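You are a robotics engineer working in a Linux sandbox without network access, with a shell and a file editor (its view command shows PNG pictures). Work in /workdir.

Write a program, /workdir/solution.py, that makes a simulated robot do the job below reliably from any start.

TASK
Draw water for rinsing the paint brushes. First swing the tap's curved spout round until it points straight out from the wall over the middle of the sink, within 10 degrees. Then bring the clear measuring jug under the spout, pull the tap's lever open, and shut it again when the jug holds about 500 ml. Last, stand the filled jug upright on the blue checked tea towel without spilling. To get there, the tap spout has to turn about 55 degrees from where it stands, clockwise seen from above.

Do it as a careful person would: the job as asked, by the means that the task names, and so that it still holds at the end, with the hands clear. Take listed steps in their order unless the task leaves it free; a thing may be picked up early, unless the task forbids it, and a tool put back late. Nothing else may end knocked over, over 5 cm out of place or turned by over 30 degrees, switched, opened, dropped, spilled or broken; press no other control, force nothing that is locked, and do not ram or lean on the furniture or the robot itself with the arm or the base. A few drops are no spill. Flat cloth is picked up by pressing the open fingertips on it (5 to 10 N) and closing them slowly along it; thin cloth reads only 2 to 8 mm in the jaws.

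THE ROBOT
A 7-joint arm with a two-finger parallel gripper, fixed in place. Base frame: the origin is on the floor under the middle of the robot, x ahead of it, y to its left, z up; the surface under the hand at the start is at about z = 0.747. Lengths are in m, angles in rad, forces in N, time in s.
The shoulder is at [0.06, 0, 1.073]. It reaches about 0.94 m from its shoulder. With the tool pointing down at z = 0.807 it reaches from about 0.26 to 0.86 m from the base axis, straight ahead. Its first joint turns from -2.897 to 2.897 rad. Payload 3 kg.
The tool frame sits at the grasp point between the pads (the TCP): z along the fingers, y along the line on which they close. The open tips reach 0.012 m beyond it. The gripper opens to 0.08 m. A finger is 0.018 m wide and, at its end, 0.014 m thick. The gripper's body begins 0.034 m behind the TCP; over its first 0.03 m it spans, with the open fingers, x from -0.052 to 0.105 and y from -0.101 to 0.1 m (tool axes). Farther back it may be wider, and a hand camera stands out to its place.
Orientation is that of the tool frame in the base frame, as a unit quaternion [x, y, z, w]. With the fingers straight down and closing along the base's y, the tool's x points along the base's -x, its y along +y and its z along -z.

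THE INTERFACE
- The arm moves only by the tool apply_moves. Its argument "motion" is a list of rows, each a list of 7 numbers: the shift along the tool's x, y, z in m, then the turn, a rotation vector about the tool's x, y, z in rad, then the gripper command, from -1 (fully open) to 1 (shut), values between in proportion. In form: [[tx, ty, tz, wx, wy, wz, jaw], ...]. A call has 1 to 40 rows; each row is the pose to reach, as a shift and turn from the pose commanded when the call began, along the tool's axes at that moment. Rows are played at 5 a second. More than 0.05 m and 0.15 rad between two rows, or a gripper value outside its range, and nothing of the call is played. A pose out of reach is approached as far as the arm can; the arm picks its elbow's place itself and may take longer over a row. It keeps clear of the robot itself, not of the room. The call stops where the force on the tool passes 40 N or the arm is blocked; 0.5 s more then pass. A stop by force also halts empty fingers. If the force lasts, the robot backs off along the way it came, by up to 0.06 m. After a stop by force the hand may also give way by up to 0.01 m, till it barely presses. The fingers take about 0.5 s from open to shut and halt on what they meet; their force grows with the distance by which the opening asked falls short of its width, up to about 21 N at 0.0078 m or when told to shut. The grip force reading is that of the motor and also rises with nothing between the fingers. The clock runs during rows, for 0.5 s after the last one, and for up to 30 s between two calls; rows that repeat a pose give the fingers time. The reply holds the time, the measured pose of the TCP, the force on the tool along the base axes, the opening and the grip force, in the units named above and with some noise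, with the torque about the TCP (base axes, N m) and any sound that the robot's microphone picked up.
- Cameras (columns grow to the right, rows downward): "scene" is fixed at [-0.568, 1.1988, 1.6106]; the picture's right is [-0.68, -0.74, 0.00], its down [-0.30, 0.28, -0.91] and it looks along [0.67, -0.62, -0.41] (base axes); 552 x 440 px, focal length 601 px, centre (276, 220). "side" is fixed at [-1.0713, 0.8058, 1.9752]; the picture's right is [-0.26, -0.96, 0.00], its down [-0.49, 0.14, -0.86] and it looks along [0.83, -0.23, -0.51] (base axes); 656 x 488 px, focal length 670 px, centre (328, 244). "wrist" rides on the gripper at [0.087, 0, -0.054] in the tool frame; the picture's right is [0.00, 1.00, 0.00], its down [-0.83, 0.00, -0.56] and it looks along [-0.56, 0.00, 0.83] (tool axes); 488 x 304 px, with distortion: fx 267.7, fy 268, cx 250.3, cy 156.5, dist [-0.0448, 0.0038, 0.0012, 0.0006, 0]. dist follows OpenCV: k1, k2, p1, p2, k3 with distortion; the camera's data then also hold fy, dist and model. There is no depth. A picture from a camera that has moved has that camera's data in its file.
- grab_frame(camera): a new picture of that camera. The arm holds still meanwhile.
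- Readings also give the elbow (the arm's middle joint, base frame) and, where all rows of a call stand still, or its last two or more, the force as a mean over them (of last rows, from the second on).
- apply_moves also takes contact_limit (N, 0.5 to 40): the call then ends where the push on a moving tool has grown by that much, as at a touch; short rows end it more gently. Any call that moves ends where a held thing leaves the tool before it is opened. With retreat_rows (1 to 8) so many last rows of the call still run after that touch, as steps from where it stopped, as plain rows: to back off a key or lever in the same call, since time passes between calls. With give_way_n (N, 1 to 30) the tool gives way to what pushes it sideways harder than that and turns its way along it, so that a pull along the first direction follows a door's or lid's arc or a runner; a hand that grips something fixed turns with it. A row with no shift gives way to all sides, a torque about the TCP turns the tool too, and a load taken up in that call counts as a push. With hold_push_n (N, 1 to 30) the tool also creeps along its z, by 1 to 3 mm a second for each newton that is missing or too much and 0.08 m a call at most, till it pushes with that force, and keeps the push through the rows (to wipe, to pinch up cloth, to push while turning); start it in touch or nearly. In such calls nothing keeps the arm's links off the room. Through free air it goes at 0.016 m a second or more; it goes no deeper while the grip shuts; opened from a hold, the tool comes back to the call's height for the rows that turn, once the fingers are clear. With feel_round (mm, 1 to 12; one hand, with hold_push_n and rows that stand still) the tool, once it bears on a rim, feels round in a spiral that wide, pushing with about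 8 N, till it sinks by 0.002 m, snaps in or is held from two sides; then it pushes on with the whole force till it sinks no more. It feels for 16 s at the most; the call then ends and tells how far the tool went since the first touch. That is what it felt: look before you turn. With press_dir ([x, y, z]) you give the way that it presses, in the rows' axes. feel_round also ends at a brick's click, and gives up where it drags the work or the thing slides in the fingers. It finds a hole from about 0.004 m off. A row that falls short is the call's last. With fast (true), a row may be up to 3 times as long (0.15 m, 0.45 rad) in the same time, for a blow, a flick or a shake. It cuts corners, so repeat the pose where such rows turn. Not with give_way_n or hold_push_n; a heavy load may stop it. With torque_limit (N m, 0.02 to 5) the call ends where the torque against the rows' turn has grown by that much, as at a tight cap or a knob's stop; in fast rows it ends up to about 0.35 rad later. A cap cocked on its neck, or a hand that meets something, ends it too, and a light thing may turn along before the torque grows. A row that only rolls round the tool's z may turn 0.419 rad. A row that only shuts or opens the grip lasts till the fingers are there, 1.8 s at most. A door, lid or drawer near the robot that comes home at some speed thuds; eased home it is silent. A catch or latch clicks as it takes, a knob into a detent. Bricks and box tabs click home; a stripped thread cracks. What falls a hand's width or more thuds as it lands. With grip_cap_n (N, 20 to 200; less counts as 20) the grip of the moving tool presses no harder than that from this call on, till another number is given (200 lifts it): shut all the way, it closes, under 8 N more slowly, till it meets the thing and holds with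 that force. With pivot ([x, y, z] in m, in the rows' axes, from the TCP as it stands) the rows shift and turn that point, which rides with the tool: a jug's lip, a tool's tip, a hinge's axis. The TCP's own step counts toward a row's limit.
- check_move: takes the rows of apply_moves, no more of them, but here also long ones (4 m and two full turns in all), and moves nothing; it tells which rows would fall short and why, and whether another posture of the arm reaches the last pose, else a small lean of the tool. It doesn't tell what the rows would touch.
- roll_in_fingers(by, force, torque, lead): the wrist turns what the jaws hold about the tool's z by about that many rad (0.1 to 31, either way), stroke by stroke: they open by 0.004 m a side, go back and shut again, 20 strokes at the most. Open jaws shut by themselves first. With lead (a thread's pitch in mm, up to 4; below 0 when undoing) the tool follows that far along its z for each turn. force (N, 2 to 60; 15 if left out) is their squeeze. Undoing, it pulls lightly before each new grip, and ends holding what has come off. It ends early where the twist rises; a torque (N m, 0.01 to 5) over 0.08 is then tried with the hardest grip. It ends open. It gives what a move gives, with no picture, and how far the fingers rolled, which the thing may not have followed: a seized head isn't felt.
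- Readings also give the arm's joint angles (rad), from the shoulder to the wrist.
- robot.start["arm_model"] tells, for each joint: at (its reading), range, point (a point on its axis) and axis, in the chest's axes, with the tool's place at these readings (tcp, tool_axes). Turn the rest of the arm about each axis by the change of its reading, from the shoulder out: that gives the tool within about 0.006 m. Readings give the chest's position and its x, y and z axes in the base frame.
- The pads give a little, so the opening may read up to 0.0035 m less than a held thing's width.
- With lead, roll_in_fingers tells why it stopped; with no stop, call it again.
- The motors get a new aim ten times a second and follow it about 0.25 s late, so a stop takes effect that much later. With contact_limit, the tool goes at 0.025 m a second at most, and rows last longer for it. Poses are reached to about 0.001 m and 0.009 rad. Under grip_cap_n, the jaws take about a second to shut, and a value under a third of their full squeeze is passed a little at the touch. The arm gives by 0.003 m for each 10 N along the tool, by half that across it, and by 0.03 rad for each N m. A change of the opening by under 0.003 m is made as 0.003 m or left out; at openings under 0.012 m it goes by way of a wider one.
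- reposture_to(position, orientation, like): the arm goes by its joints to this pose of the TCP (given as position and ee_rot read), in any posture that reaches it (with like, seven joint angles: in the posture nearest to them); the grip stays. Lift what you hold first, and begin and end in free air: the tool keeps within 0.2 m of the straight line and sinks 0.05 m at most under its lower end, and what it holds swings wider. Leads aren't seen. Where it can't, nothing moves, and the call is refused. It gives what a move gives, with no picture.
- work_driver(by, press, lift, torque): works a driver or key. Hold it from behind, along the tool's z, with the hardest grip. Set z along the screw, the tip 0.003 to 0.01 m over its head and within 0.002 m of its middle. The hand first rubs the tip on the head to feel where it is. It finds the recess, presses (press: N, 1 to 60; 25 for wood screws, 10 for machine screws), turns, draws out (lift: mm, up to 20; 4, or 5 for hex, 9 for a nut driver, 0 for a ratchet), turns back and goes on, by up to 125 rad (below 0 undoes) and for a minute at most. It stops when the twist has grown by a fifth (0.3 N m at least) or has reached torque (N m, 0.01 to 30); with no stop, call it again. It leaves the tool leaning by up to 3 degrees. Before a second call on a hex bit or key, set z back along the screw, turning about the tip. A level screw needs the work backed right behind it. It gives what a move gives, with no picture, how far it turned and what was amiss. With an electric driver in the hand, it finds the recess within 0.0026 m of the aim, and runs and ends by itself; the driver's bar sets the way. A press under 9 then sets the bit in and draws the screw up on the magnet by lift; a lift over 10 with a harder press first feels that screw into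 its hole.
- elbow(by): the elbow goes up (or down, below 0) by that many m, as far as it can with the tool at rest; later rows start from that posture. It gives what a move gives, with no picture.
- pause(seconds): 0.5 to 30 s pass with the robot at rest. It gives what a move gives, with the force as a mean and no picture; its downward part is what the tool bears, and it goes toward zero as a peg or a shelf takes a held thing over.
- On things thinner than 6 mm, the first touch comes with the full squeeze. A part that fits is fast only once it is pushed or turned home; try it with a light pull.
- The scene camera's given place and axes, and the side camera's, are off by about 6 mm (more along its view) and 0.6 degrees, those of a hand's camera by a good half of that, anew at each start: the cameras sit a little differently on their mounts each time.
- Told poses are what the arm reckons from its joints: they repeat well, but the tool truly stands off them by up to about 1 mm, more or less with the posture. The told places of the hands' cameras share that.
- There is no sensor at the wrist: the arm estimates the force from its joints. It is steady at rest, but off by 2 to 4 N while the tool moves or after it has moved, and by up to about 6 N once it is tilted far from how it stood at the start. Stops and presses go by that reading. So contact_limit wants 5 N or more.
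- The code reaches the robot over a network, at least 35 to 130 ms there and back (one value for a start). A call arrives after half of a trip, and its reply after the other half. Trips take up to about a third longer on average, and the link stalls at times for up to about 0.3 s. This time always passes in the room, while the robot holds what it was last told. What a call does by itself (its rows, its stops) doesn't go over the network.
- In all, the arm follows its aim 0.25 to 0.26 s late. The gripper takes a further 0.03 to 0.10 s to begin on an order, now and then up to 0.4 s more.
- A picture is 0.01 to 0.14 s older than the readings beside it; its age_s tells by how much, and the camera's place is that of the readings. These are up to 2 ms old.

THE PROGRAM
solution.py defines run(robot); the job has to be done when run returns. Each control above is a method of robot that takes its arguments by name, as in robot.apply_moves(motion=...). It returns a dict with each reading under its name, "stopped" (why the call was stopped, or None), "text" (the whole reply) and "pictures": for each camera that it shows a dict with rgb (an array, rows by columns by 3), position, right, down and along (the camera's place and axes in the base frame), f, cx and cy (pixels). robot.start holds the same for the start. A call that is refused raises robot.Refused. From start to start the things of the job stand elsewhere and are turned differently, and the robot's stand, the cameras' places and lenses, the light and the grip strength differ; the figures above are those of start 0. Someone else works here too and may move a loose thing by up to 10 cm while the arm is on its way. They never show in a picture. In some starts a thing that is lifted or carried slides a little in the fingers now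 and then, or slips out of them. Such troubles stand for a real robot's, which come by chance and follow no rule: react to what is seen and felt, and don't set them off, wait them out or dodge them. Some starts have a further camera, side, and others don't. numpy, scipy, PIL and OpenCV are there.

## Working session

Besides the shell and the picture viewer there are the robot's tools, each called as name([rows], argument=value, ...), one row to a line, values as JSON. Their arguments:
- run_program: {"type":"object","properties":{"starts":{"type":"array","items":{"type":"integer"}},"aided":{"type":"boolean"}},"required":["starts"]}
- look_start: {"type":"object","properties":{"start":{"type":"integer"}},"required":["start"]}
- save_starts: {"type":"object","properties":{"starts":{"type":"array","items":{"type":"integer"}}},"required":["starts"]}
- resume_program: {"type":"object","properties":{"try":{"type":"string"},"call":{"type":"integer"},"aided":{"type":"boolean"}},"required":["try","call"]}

Start 0 reads:
clock: 0.0
position: [0.5252, 0.1737, 1.2891]
ee_rot: [0.0, 1.0, 0.0, 0.0]
contact_force: [0.0, 0.0, 0.0]
moment: [0.0, 0.0, 0.0]
opening: 0.0799
grip_force: 0.1
joint angles: [0.335, -0.169, 0.019, 1.702, 0.003, 1.609, 0.356]
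elbow: [0.0861, 0.011, 1.3979]
chest position: [-0.0, -0.0, 1.0728]
chest axes: [[1.0, 0.0, 0.0], [0.0, 1.0, 0.0], [0.0, 0.0, 1.0]]
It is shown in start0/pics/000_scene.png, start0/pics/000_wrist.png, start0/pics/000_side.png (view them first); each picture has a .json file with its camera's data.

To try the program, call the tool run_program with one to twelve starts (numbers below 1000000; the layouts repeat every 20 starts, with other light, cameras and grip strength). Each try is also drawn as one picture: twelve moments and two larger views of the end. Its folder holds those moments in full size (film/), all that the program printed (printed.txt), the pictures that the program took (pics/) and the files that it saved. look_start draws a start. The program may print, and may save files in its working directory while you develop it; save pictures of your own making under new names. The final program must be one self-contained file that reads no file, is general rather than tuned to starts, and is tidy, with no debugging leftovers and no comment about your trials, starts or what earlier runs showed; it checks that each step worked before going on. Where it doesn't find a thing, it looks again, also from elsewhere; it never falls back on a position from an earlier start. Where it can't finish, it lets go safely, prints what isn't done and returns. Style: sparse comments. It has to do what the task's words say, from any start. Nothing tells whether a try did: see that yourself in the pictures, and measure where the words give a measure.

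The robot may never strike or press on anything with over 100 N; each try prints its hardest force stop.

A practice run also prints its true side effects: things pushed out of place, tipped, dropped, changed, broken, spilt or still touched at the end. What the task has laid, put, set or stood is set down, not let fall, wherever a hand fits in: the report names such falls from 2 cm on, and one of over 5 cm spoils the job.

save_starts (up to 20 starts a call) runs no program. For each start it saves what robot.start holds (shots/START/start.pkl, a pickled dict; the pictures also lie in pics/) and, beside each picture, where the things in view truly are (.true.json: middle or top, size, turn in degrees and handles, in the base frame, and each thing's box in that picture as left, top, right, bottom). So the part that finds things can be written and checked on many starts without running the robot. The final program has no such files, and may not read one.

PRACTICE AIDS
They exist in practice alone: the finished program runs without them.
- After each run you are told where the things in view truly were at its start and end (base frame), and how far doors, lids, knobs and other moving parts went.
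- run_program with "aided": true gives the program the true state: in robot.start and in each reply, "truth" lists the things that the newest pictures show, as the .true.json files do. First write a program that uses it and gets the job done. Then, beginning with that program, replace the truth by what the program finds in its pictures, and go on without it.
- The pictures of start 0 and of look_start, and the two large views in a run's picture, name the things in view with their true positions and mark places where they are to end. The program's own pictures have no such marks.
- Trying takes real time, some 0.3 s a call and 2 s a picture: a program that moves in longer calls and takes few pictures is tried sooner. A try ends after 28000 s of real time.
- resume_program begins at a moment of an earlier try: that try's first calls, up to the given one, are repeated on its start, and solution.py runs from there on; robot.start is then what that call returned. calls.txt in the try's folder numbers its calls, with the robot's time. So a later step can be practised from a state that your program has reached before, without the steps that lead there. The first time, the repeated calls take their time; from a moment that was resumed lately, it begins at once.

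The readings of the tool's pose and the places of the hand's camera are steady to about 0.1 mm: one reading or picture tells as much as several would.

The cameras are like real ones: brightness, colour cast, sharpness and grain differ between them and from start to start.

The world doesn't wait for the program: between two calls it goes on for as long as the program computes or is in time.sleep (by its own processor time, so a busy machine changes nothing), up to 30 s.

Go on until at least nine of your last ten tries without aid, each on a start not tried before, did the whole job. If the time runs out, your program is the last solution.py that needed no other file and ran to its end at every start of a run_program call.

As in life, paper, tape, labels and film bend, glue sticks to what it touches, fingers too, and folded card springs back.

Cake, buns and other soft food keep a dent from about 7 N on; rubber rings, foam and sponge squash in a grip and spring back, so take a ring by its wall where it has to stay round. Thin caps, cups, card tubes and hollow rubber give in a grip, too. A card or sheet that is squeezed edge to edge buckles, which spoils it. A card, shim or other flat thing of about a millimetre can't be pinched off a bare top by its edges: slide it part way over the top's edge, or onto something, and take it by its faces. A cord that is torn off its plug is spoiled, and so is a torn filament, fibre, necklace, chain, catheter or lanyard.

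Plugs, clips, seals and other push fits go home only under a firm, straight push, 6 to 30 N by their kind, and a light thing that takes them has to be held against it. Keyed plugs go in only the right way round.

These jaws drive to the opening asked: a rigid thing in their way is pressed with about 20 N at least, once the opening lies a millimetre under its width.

```bash
cd /workdir; ls -laR . | head -50; cat start0/pics/*.json; python3 -V; nproc; free -g; pip list 2>/dev/null
```

```text
.:
total 16
drwxr-xr-x  4 agent agent 4096 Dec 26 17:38 .
drwxr-xr-x 22 root  root  4096 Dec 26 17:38 ..
drwxr-xr-x  2 agent agent 4096 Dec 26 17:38 pics
drwxr-xr-x  3 agent agent 4096 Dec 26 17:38 start0

./pics:
total 8
drwxr-xr-x 2 agent agent 4096 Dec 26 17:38 .
drwxr-xr-x 4 agent agent 4096 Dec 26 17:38 ..

./start0:
total 12
drwxr-xr-x 3 agent agent 4096 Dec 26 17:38 .
drwxr-xr-x 4 agent agent 4096 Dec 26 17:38 ..
drwxr-xr-x 2 agent agent 4096 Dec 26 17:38 pics

./start0/pics:
total 1000
drwxr-xr-x 2 agent agent   4096 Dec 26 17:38 .
drwxr-xr-x 3 agent agent   4096 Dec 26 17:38 ..
-rw-r--r-- 1 agent agent    199 Jan  1  1970 000_scene.json
-rw-r--r-- 1 agent agent 333776 Jan  1  1970 000_scene.png
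-rw-r--r-- 1 agent agent    200 Jan  1  1970 000_side.json
-rw-r--r-- 1 agent agent 460733 Jan  1  1970 000_side.png
-rw-r--r-- 1 agent agent    271 Jan  1  1970 000_wrist.json
-rw-r--r-- 1 agent agent 203302 Jan  1  1970 000_wrist.png
{"position": [-0.568, 1.1988, 1.6106], "right": [-0.6773, -0.7357, 0.0], "down": [-0.3046, 0.2805, -0.9102], "along": [0.6696, -0.6165, -0.4141], "f": 601.2, "cx": 276.0, "cy": 220.0, "age_s": 0.091}{"position": [-1.0713, 0.8058, 1.9752], "right": [-0.2641, -0.9645, 0.0], "down": [-0.4945, 0.1354, -0.8586], "along": [0.8281, -0.2267, -0.5127], "f": 670.4, "cx": 328.0, "cy": 244.0, "age_s": 0.114}{"position": [0.4391, 0.1741, 1.3425], "right": [0.0006, 1.0, 0.0012], "down": [0.8261, -0.0011, 0.5636], "along": [0.5636, 0.0007, -0.8261], "f": 267.7, "cx": 250.3, "cy": 156.5, "fy": 268.0, "dist": [-0.0448, 0.0038, 0.0012, 0.0006, 0], "model": "radial", "age_s": 0.1}Python 3.13.15
2
               total        used        free      shared  buff/cache   available
Mem:               3           0           3           0           0           3
Swap:              0           0           0
```

View /workdir/start0/pics/000_scene.png

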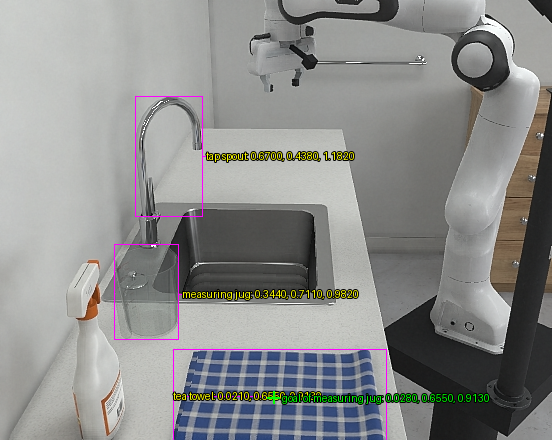

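View /workdir/start0/pics/000_wrist.png

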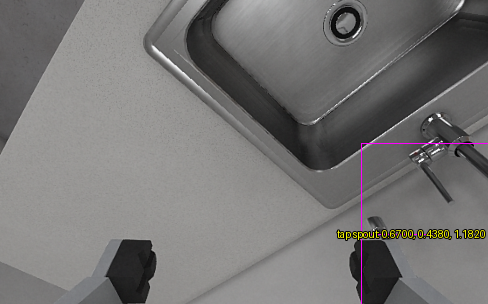

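View /workdir/start0/pics/000_side.png

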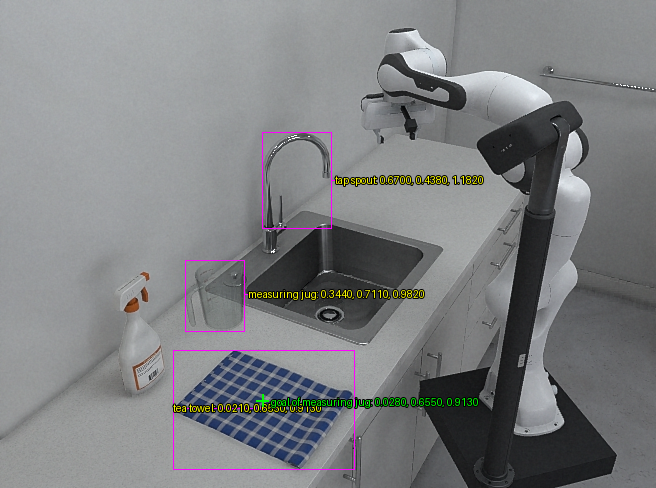

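save_starts(starts=[0,1,2,3,4,5,6,7,8,9,10,11,12,13,14,15,16,17,18,19])

```text
shots/0: start.pkl, pics/000_scene.true.json, pics/000_wrist.true.json, pics/000_side.true.json
shots/1: start.pkl, pics/000_scene.true.json, pics/000_wrist.true.json, pics/000_side.true.json
shots/2: start.pkl, pics/000_scene.true.json, pics/000_wrist.true.json, pics/000_side.true.json
shots/3: start.pkl, pics/000_scene.true.json, pics/000_wrist.true.json, pics/000_side.true.json
shots/4: start.pkl, pics/000_scene.true.json, pics/000_wrist.true.json, pics/000_side.true.json
shots/5: start.pkl, pics/000_scene.true.json, pics/000_wrist.true.json, pics/000_side.true.json
shots/6: start.pkl, pics/000_scene.true.json, pics/000_wrist.true.json, pics/000_side.true.json
shots/7: start.pkl, pics/000_scene.true.json, pics/000_wrist.true.json, pics/000_side.true.json
shots/8: start.pkl, pics/000_scene.true.json, pics/000_wrist.true.json, pics/000_side.true.json
shots/9: start.pkl, pics/000_scene.true.json, pics/000_wrist.true.json, pics/000_side.true.json
shots/10: start.pkl, pics/000_scene.true.json, pics/000_wrist.true.json, pics/000_side.true.json
shots/11: start.pkl, pics/000_scene.true.json, pics/000_wrist.true.json, pics/000_side.true.json
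shots/12: start.pkl, pics/000_scene.true.json, pics/000_wrist.true.json, pics/000_side.true.json
shots/13: start.pkl, pics/000_scene.true.json, pics/000_wrist.true.json, pics/000_side.true.json
shots/14: start.pkl, pics/000_scene.true.json, pics/000_wrist.true.json, pics/000_side.true.json
shots/15: start.pkl, pics/000_scene.true.json, pics/000_wrist.true.json, pics/000_side.true.json
shots/16: start.pkl, pics/000_scene.true.json, pics/000_wrist.true.json, pics/000_side.true.json
shots/17: start.pkl, pics/000_scene.true.json, pics/000_wrist.true.json, pics/000_side.true.json
shots/18: start.pkl, pics/000_scene.true.json, pics/000_wrist.true.json, pics/000_side.true.json
shots/19: start.pkl, pics/000_scene.true.json, pics/000_wrist.true.json, pics/000_side.true.json
```

```bash
cd /workdir; ls shots/0 shots/0/pics; cat shots/0/pics/*.true.json; python3 -c "
import pickle, pprint
s=pickle.load(open('shots/0/start.pkl','rb'))
for k,v in s.items():
    if k=='pictures':
        for c,p in v.items(): print(c,{a:(b if a!='rgb' else b.shape) for a,b in p.items()})
    else: print(k); pprint.pprint(v)
import numpy, scipy, cv2; print(numpy.__version__, scipy.__version__, cv2.__version__)
"; python3 -c "import matplotlib" ; python3 -c "import numba"; python3 -c "import mujoco"; which gcc
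```

```text
shots/0:
pics
start.pkl

shots/0/pics:
000_scene.json
000_scene.png
000_scene.true.json
000_side.json
000_side.png
000_side.true.json
000_wrist.json
000_wrist.png
000_wrist.true.json
{"time_s": 0.0, "things": [{"name": "tap spout", "centre": [0.67, 0.438, 1.182], "handles": [[0.689, 0.328, 1.146]], "moves": "turns", "axis": [0.0, 0.0, 1.0], "pivot": [0.656, 0.515, 1.002], "now": 55.0, "shut_open": [0.0, 60.0], "box": [135, 96, 202, 216]}, {"name": "measuring jug", "centre": [0.344, 0.711, 0.982], "size": [0.173, 0.12, 0.145], "yaw": 119.0, "tilt": 0, "foot_top_z": [0.91, 1.055], "handles": [[0.305, 0.782, 0.99]], "box": [114, 244, 178, 339]}, {"name": "tea towel", "centre": [0.021, 0.655, 0.913], "corners": [[-0.179, 0.621, 0.911], [-0.017, 0.461, 0.912], [0.22, 0.692, 0.911], [0.053, 0.852, 0.911]], "top_z": 0.926, "own_corners": [[0.22, 0.692, 0.911], [0.215, 0.694, 0.913], [0.211, 0.689, 0.914], [0.208, 0.686, 0.916]], "lies_open": 0.26, "box": [173, 349, 386, 440]}]}{"time_s": 0.0, "things": [{"name": "tap spout", "centre": [0.67, 0.438, 1.182], "handles": [[0.689, 0.328, 1.146]], "moves": "turns", "axis": [0.0, 0.0, 1.0], "pivot": [0.656, 0.515, 1.002], "now": 55.0, "shut_open": [0.0, 60.0], "box": [262, 132, 331, 228]}, {"name": "measuring jug", "centre": [0.344, 0.711, 0.982], "size": [0.173, 0.12, 0.145], "yaw": 119.0, "tilt": 0, "foot_top_z": [0.91, 1.055], "handles": [[0.305, 0.782, 0.99]], "box": [185, 260, 244, 331]}, {"name": "tea towel", "centre": [0.021, 0.655, 0.913], "corners": [[-0.179, 0.621, 0.911], [-0.017, 0.461, 0.912], [0.22, 0.692, 0.911], [0.053, 0.852, 0.911]], "top_z": 0.926, "own_corners": [[0.22, 0.692, 0.911], [0.215, 0.694, 0.913], [0.211, 0.689, 0.914], [0.208, 0.686, 0.916]], "lies_open": 0.26, "box": [173, 350, 354, 469]}]}{"time_s":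 0.0, "things": [{"name": "tap spout", "centre": [0.67, 0.438, 1.182], "handles": [[0.689, 0.328, 1.146]], "moves": "turns", "axis": [0.0, 0.0, 1.0], "pivot": [0.656, 0.515, 1.002], "now": 55.0, "shut_open": [0.0, 60.0], "box": [361, 143, 507, 322]}, {"name": "measuring jug", "centre": [0.344, 0.711, 0.982], "size": [0.173, 0.12, 0.145], "yaw": 119.0, "tilt": 0, "foot_top_z": [0.91, 1.055], "handles": [[0.305, 0.782, 0.99]]}, {"name": "tea towel", "centre": [0.021, 0.655, 0.913], "corners": [[-0.179, 0.621, 0.911], [-0.017, 0.461, 0.912], [0.22, 0.692, 0.911], [0.053, 0.852, 0.911]], "top_z": 0.926, "own_corners": [[0.22, 0.692, 0.911], [0.215, 0.694, 0.913], [0.211, 0.689, 0.914], [0.208, 0.686, 0.916]], "lies_open": 0.26}]}stopped
None
text
('clock: 0.0\n'
 'position: [0.5252, 0.1737, 1.2891]\n'
 'ee_rot: [0.0, 1.0, 0.0, 0.0]\n'
 'contact_force: [0.0, 0.0, 0.0]\n'
 'moment: [0.0, 0.0, 0.0]\n'
 'opening: 0.0799\n'
 'grip_force: 0.1\n'
 'joint angles: [0.335, -0.169, 0.019, 1.702, 0.003, 1.609, 0.356]\n'
 'elbow: [0.0861, 0.011, 1.3979]\n'
 'chest position: [-0.0, -0.0, 1.0728]\n'
 'chest axes: [[1.0, 0.0, 0.0], [0.0, 1.0, 0.0], [0.0, 0.0, 1.0]]')
clock
0.0
position
[0.5252, 0.1737, 1.2891]
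ee_rot
[0.0, 1.0, 0.0, 0.0]
contact_force
[0.0, 0.0, 0.0]
moment
[0.0, 0.0, 0.0]
opening
0.0799
grip_force
0.1
joint angles
[0.335, -0.169, 0.019, 1.702, 0.003, 1.609, 0.356]
elbow
[0.0861, 0.011, 1.3979]
chest position
[-0.0, -0.0, 1.0728]
chest axes
[[1.0, 0.0, 0.0], [0.0, 1.0, 0.0], [0.0, 0.0, 1.0]]
scene {'position': array([-0.568 ,  1.1988,  1.6106]), 'right': array([-0.6773, -0.7357,  0.    ]), 'down': array([-0.3046,  0.2805, -0.9102]), 'along': array([ 0.6696, -0.6165, -0.4141]), 'f': 601.2, 'cx': 276.0, 'cy': 220.0, 'age_s': 0.091, 'rgb': (440, 552, 3)}
wrist {'position': array([0.4391, 0.1741, 1.3425]), 'right': array([6.0e-04, 1.0e+00, 1.2e-03]), 'down': array([ 0.8261, -0.0011,  0.5636]), 'along': array([ 5.636e-01,  7.000e-04, -8.261e-01]), 'f': 267.7, 'cx': 250.3, 'cy': 156.5, 'fy': 268.0, 'dist': array([-0.0448,  0.0038,  0.0012,  0.0006,  0.    ]), 'model': 'radial', 'age_s': 0.1, 'rgb': (304, 488, 3)}
side {'position': array([-1.0713,  0.8058,  1.9752]), 'right': array([-0.2641, -0.9645,  0.    ]), 'down': array([-0.4945,  0.1354, -0.8586]), 'along': array([ 0.8281, -0.2267, -0.5127]), 'f': 670.4, 'cx': 328.0, 'cy': 244.0, 'age_s': 0.114, 'rgb': (488, 656, 3)}
arm_model
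{'at': [0.33563, -0.17, 0.0192, 1.70082, 0.00349, 1.60989, 0.35535],
 'axis': [[0.0, 0.0, 1.0],
          [-0.3294, 0.9442, 0.0],
          [-0.1597, -0.0557, 0.9856],
          [-0.3473, 0.9377, -0.0033],
          [0.937, 0.3472, 0.0398],
          [-0.3474, 0.9377, 0.0002],
          [0.0006, 0.0005, -1.0]],
 'point': [[0.06, 0.0, 0.0],
           [0.06, 0.0, 0.0],
           [0.0095, -0.0176, 0.3114],
           [0.0858, 0.0107, 0.3254],
           [0.4424, 0.1431, 0.4231],
           [0.4424, 0.1431, 0.4231],
           [0.525, 0.1737, 0.3162]],
 'range': [[-2.86234, 2.86234],
           [-1.72788, 1.72788],
           [-2.86234, 2.86234],
           [0.10472, 3.03687],
           [-2.86234, 2.86234],
           [-0.57596, 3.12414],
           [-3.64774, 2.07694]],
 'slides': [False, False, False, False, False, False, False],
 'tcp': [0.525, 0.1738, 0.2162],
 'tool_axes': [[-1.0, 0.0005, -0.0006],
               [0.0005, 1.0, 0.0005],
               [0.0006, 0.0005, -1.0]]}
2.3.5 1.16.1 4.12.0Traceback (most recent call last):
  File "<string>", line 1, in <module>
    import matplotlib
ModuleNotFoundError: No module named 'matplotlib'
Traceback (most recent call last):
  File "<string>", line 1, in <module>
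    import numba
ModuleNotFoundError: No module named 'numba'
which: no gcc in (/usr/local/sbin:/usr/local/bin:/usr/sbin:/usr/bin:/sbin:/bin)
```

```bash
cd /workdir; mkdir -p dev; cat > dev/common.py <<'E'
import pickle, json, numpy as np, cv2, glob, os
np.set_printoptions(precision=4, suppress=True, linewidth=200)
def load(s):
    st=pickle.load(open(f'/workdir/shots/{s}/start.pkl','rb'))
    tr={t['name']:t for t in json.load(open(f'/workdir/shots/{s}/pics/000_scene.true.json'))['things']}
    return st,tr
def sheet(ims,cols,path,labels=None,size=None):
    if size is None: size=(max(i.shape[1] for i in ims),max(i.shape[0] for i in ims))
    rows=(len(ims)+cols-1)//cols
    out=np.zeros((rows*size[1],cols*size[0],3),np.uint8)
    for k,im in enumerate(ims):
        if im.ndim==2: im=np.dstack([im]*3)
        sc=min(size[0]/im.shape[1],size[1]/im.shape[0])
        if sc!=1: im=cv2.resize(im,(int(im.shape[1]*sc),int(im.shape[0]*sc)),interpolation=cv2.INTER_AREA if sc<1 else cv2.INTER_CUBIC)
        im=np.ascontiguousarray(im).copy()
        if labels is not None: cv2.putText(im,str(labels[k]),(4,16),0,0.55,(255,255,0),2)
        r,c=divmod(k,cols)
        out[r*size[1]:r*size[1]+im.shape[0],c*size[0]:c*size[0]+im.shape[1]]=im
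    cv2.imwrite(path,out[:,:,::-1])
E
cat > dev/a.py <<'E'
from common import *
sc=[];wr=[];sd=[]
for s in range(20):
    st,tr=load(s)
    t=tr['tap spout'];j=tr['measuring jug'];w=tr['tea towel']
    d=np.array(t['handles'][0])-t['pivot']
    a=np.degrees(np.arctan2(d[1],d[0]))
    print(s,'pos',st['position'],'ch',st['chest position'],'q',st['joint angles'], list(st['pictures']))
    print('   tap piv',t['pivot'],'h',t['handles'],'c',t['centre'],'now',t['now'],t['shut_open'],t['axis'],'r %.3f ang %.1f tgt %.1f'%(np.hypot(*d[:2]),a,a-t['now']))
    print('   jug',j['centre'],j['size'],j['yaw'],j['foot_top_z'],j['handles'],'towel',w['centre'],w['top_z'], list(tr))
    sc.append(st['pictures']['scene']['rgb']);wr.append(st['pictures']['wrist']['rgb'])
    if 'side' in st['pictures']: sd.append(st['pictures']['side']['rgb'])
sheet(sc,5,'sc.png',range(20),(400,320));sheet(wr,5,'wr.png',range(20),(400,260));sheet(sd,5,'sd.png',range(20),(400,320))
E
cd dev; python3 a.py
```

```text
0 pos [0.5252, 0.1737, 1.2891] ch [-0.0, -0.0, 1.0728] q [0.335, -0.169, 0.019, 1.702, 0.003, 1.609, 0.356] ['scene', 'wrist', 'side']
   tap piv [0.656, 0.515, 1.002] h [[0.689, 0.328, 1.146]] c [0.67, 0.438, 1.182] now 55.0 [0.0, 60.0] [0.0, 0.0, 1.0] r 0.190 ang -80.0 tgt -135.0
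   jug [0.344, 0.711, 0.982] [0.173, 0.12, 0.145] 119.0 [0.91, 1.055] [[0.305, 0.782, 0.99]] towel [0.021, 0.655, 0.913] 0.926 ['tap spout', 'measuring jug', 'tea towel']
1 pos [0.2446, 0.4579, 1.3387] ch [-0.0002, 0.0001, 1.0731] q [1.161, -0.126, 0.023, 1.518, 0.003, 1.749, 1.185] ['scene', 'wrist', 'side']
   tap piv [0.656, 0.515, 1.002] h [[0.689, 0.328, 1.146]] c [0.67, 0.438, 1.182] now 55.0 [0.0, 60.0] [0.0, 0.0, 1.0] r 0.190 ang -80.0 tgt -135.0
   jug [0.125, 0.546, 0.982] [0.173, 0.12, 0.145] 139.0 [0.91, 1.055] [[0.064, 0.598, 0.99]] towel [0.021, 0.655, 0.913] 0.926 ['tap spout', 'measuring jug', 'tea towel']
2 pos [0.0204, 0.4847, 1.3528] ch [0.0001, 0.0, 1.073] q [1.127, -0.148, 0.461, 1.485, 0.066, 1.787, 1.599] ['scene', 'wrist', 'side']
   tap piv [0.656, 0.515, 1.002] h [[0.689, 0.328, 1.146]] c [0.67, 0.438, 1.182] now 55.0 [0.0, 60.0] [0.0, 0.0, 1.0] r 0.190 ang -80.0 tgt -135.0
   jug [0.315, 0.687, 0.982] [0.173, 0.12, 0.145] -167.0 [0.91, 1.055] [[0.237, 0.668, 0.99]] towel [0.021, 0.655, 0.913] 0.926 ['tap spout', 'measuring jug', 'tea towel']
3 pos [0.1486, 0.4617, 1.2809] ch [-0.0002, 0.0, 1.0732] q [1.319, -0.257, 0.052, 1.812, 0.012, 1.587, 1.37] ['scene', 'wrist', 'side']
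   tap piv [0.621, 0.55, 1.002] h [[0.654, 0.363, 1.146]] c [0.634, 0.473, 1.182] now 55.0 [0.0, 60.0] [0.0, 0.0, 1.0] r 0.190 ang -80.0 tgt -135.0
   jug [0.133, 0.537, 0.982] [0.173, 0.12, 0.145] 28.0 [0.91, 1.055] [[0.204, 0.575, 0.99]] towel [-0.014, 0.69, 0.913] 0.926 ['tap spout', 'measuring jug', 'tea towel']
4 pos [0.3074, 0.2785, 1.334] ch [-0.0001, 0.0002, 1.073] q [0.728, -0.499, 0.077, 1.883, 0.037, 1.756, 0.803] ['scene', 'wrist', 'side']
   tap piv [0.692, 0.479, 1.002] h [[0.725, 0.292, 1.146]] c [0.705, 0.403, 1.182] now 55.0 [0.0, 60.0] [0.0, 0.0, 1.0] r 0.190 ang -80.0 tgt -135.0
   jug [0.345, 0.654, 0.982] [0.173, 0.12, 0.145] 138.0 [0.91, 1.055] [[0.285, 0.707, 0.99]] towel [0.056, 0.62, 0.913] 0.926 ['tap spout', 'measuring jug', 'tea towel']
5 pos [0.4112, 0.369, 1.3035] ch [-0.0001, 0.0002, 1.073] q [0.77, -0.115, 0.037, 1.602, 0.005, 1.655, 0.808] ['scene', 'wrist', 'side']
   tap piv [0.656, 0.515, 1.002] h [[0.689, 0.328, 1.146]] c [0.67, 0.438, 1.182] now 55.0 [0.0, 60.0] [0.0, 0.0, 1.0] r 0.190 ang -80.0 tgt -135.0
   jug [0.347, 0.73, 0.982] [0.173, 0.12, 0.145] 59.0 [0.91, 1.055] [[0.388, 0.799, 0.99]] towel [0.021, 0.655, 0.913] 0.926 ['tap spout', 'measuring jug', 'tea towel', 'tap lever']
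6 pos [0.4511, 0.0433, 1.3158] ch [0.0, -0.0001, 1.0731] q [0.024, -0.457, 0.061, 1.901, 0.026, 1.696, 0.084] ['scene', 'wrist', 'side']
   tap piv [0.692, 0.479, 1.002] h [[0.725, 0.292, 1.146]] c [0.705, 0.403, 1.182] now 55.0 [0.0, 60.0] [0.0, 0.0, 1.0] r 0.190 ang -80.0 tgt -135.0
   jug [0.225, 0.508, 0.982] [0.173, 0.12, 0.145] -62.0 [0.91, 1.055] [[0.264, 0.437, 0.99]] towel [0.056, 0.62, 0.913] 0.926 ['tap spout', 'measuring jug', 'tea towel']
7 pos [0.3738, 0.0354, 1.312] ch [0.0002, 0.0001, 1.0729] q [0.019, -0.686, 0.054, 2.077, 0.035, 1.749, 0.068] ['scene', 'wrist', 'side']
   tap piv [0.778, -0.15, 1.002] h [[0.669, -0.305, 1.146]] c [0.733, -0.214, 1.182] now 55.0 [0.0, 60.0] [0.0, 0.0, 1.0] r 0.189 ang -125.1 tgt -180.1
   jug [0.505, 0.232, 0.982] [0.173, 0.12, 0.145] 107.0 [0.91, 1.055] [[0.481, 0.309, 0.99]] towel [0.428, 0.398, 0.913] 0.926 ['tap spout', 'measuring jug', 'tea towel']
8 pos [0.1712, 0.4105, 1.3623] ch [-0.0, 0.0001, 1.073] q [1.21, -0.307, 0.073, 1.639, 0.023, 1.808, 1.285] ['scene', 'wrist', 'side']
   tap piv [0.656, 0.585, 1.002] h [[0.689, 0.398, 1.146]] c [0.67, 0.509, 1.182] now 55.0 [0.0, 60.0] [0.0, 0.0, 1.0] r 0.190 ang -80.0 tgt -135.0
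   jug [0.389, 0.814, 0.982] [0.173, 0.12, 0.145] -12.0 [0.91, 1.055] [[0.468, 0.797, 0.99]] towel [0.021, 0.726, 0.913] 0.926 ['tap spout', 'measuring jug', 'tea towel']
9 pos [0.3051, 0.237, 1.3263] ch [-0.0001, 0.0001, 1.0732] q [0.569, -0.604, 0.124, 1.979, 0.072, 1.761, 0.684] ['scene', 'wrist', 'side']
   tap piv [0.778, -0.15, 1.002] h [[0.669, -0.306, 1.146]] c [0.733, -0.214, 1.182] now 55.0 [0.0, 60.0] [0.0, 0.0, 1.0] r 0.190 ang -124.9 tgt -179.9
   jug [0.642, 0.223, 0.982] [0.173, 0.12, 0.145] 105.0 [0.91, 1.055] [[0.621, 0.301, 0.99]] towel [0.428, 0.398, 0.913] 0.926 ['tap spout', 'measuring jug', 'tea towel']
10 pos [0.5277, 0.0389, 1.3765] ch [-0.0, 0.0001, 1.073] q [0.042, -0.147, 0.035, 1.436, 0.005, 1.852, 0.079] ['scene', 'wrist', 'side']
   tap piv [0.621, 0.55, 1.002] h [[0.654, 0.363, 1.146]] c [0.634, 0.473, 1.182] now 55.0 [0.0, 60.0] [0.0, 0.0, 1.0] r 0.190 ang -80.0 tgt -135.0
   jug [0.329, 0.808, 0.982] [0.173, 0.12, 0.145] -159.0 [0.91, 1.055] [[0.253, 0.78, 0.99]] towel [-0.014, 0.69, 0.913] 0.926 ['tap spout', 'measuring jug', 'tea towel']
11 pos [0.1323, 0.3539, 1.3329] ch [0.0, -0.0001, 1.0731] q [1.173, -0.538, 0.127, 1.915, 0.066, 1.759, 1.295] ['scene', 'wrist', 'side']
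   tap piv [0.656, 0.585, 1.002] h [[0.689, 0.398, 1.146]] c [0.67, 0.509, 1.182] now 55.0 [0.0, 60.0] [0.0, 0.0, 1.0] r 0.190 ang -80.0 tgt -135.0
   jug [0.282, 0.812, 0.982] [0.173, 0.12, 0.145] -8.0 [0.91, 1.055] [[0.362, 0.8, 0.99]] towel [0.021, 0.726, 0.913] 0.926 ['tap spout', 'measuring jug', 'tea towel']
12 pos [0.4265, -0.0926, 1.3749] ch [0.0002, -0.0001, 1.0729] q [-0.103, -0.424, -0.096, 1.707, -0.042, 1.861, -0.204] ['scene', 'wrist', 'side']
   tap piv [0.878, -0.1, 1.002] h [[0.769, -0.256, 1.146]] c [0.833, -0.164, 1.182] now 55.0 [0.0, 60.0] [0.0, 0.0, 1.0] r 0.190 ang -124.9 tgt -179.9
   jug [0.726, 0.325, 0.982] [0.173, 0.12, 0.145] 177.0 [0.91, 1.055] [[0.646, 0.33, 0.99]] towel [0.528, 0.448, 0.913] 0.926 ['tap spout', 'measuring jug', 'tea towel']
13 pos [0.5327, 0.1396, 1.276] ch [-0.0, 0.0001, 1.0728] q [0.258, -0.19, 0.024, 1.756, 0.003, 1.576, 0.283] ['scene', 'wrist', 'side']
   tap piv [0.656, 0.515, 1.002] h [[0.689, 0.328, 1.146]] c [0.67, 0.438, 1.182] now 55.0 [0.0, 60.0] [0.0, 0.0, 1.0] r 0.190 ang -80.0 tgt -135.0
   jug [0.363, 0.752, 0.982] [0.173, 0.12, 0.145] 121.0 [0.91, 1.055] [[0.321, 0.821, 0.99]] towel [0.021, 0.655, 0.913] 0.926 ['tap spout', 'measuring jug', 'tea towel']
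14 pos [0.3627, -0.1941, 1.3186] ch [0.0001, -0.0001, 1.073] q [-0.421, -0.555, -0.098, 1.969, -0.052, 1.726, -0.511] ['scene', 'wrist', 'side']
   tap piv [0.778, -0.1, 1.002] h [[0.669, -0.255, 1.146]] c [0.733, -0.164, 1.182] now 55.0 [0.0, 60.0] [0.0, 0.0, 1.0] r 0.189 ang -125.1 tgt -180.1
   jug [0.523, 0.272, 0.982] [0.173, 0.12, 0.145] 152.0 [0.91, 1.055] [[0.452, 0.31, 0.99]] towel [0.428, 0.448, 0.913] 0.926 ['tap spout', 'measuring jug', 'tea towel']
15 pos [0.228, 0.3509, 1.2819] ch [-0.0002, -0.0, 1.0729] q [1.014, -0.503, 0.079, 2.026, 0.038, 1.614, 1.086] ['scene', 'wrist', 'side']
   tap piv [0.621, 0.55, 1.002] h [[0.654, 0.363, 1.146]] c [0.634, 0.473, 1.182] now 55.0 [0.0, 60.0] [0.0, 0.0, 1.0] r 0.190 ang -80.0 tgt -135.0
   jug [0.287, 0.733, 0.982] [0.173, 0.12, 0.145] -92.0 [0.91, 1.055] [[0.285, 0.652, 0.99]] towel [-0.014, 0.69, 0.913] 0.926 ['tap spout', 'measuring jug', 'tea towel']
16 pos [0.2722, 0.256, 1.3273] ch [0.0001, -0.0, 1.0731] q [0.721, -0.621, 0.094, 1.991, 0.058, 1.772, 0.812] ['scene', 'wrist', 'side']
   tap piv [0.727, 0.515, 1.002] h [[0.76, 0.328, 1.146]] c [0.74, 0.438, 1.182] now 55.0 [0.0, 60.0] [0.0, 0.0, 1.0] r 0.190 ang -80.0 tgt -135.0
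   jug [0.35, 0.75, 0.982] [0.173, 0.12, 0.145] 105.0 [0.91, 1.055] [[0.329, 0.828, 0.99]] towel [0.092, 0.655, 0.913] 0.926 ['tap spout', 'measuring jug', 'tea towel']
17 pos [0.4619, 0.1703, 1.3368] ch [-0.0001, 0.0, 1.0729] q [0.307, -0.309, 0.073, 1.712, 0.021, 1.735, 0.379] ['scene', 'wrist', 'side']
   tap piv [0.778, -0.05, 1.002] h [[0.669, -0.206, 1.146]] c [0.733, -0.114, 1.182] now 55.0 [0.0, 60.0] [0.0, 0.0, 1.0] r 0.190 ang -124.9 tgt -179.9
   jug [0.747, 0.371, 0.982] [0.173, 0.12, 0.145] -127.0 [0.91, 1.055] [[0.699, 0.307, 0.99]] towel [0.428, 0.498, 0.913] 0.926 ['tap spout', 'measuring jug', 'tea towel']
18 pos [0.5448, -0.0085, 1.3613] ch [0.0002, 0.0, 1.0731] q [-0.003, -0.122, -0.012, 1.452, -0.002, 1.812, -0.017] ['scene', 'wrist', 'side']
   tap piv [0.656, 0.515, 1.002] h [[0.689, 0.328, 1.146]] c [0.67, 0.438, 1.182] now 55.0 [0.0, 60.0] [0.0, 0.0, 1.0] r 0.190 ang -80.0 tgt -135.0
   jug [0.258, 0.74, 0.982] [0.173, 0.12, 0.145] -38.0 [0.91, 1.055] [[0.322, 0.691, 0.99]] towel [0.021, 0.655, 0.913] 0.926 ['tap spout', 'measuring jug', 'tea towel']
19 pos [0.3154, 0.2597, 1.3783] ch [0.0001, -0.0001, 1.073] q [0.606, -0.464, 0.12, 1.73, 0.058, 1.873, 0.73] ['scene', 'wrist', 'side']
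   tap piv [0.656, 0.515, 1.002] h [[0.689, 0.328, 1.146]] c [0.67, 0.438, 1.182] now 55.0 [0.0, 60.0] [0.0, 0.0, 1.0] r 0.190 ang -80.0 tgt -135.0
   jug [0.372, 0.743, 0.982] [0.173, 0.12, 0.145] 126.0 [0.91, 1.055] [[0.324, 0.808, 0.99]] towel [0.021, 0.655, 0.913] 0.926 ['tap spout', 'measuring jug', 'tea towel']
```

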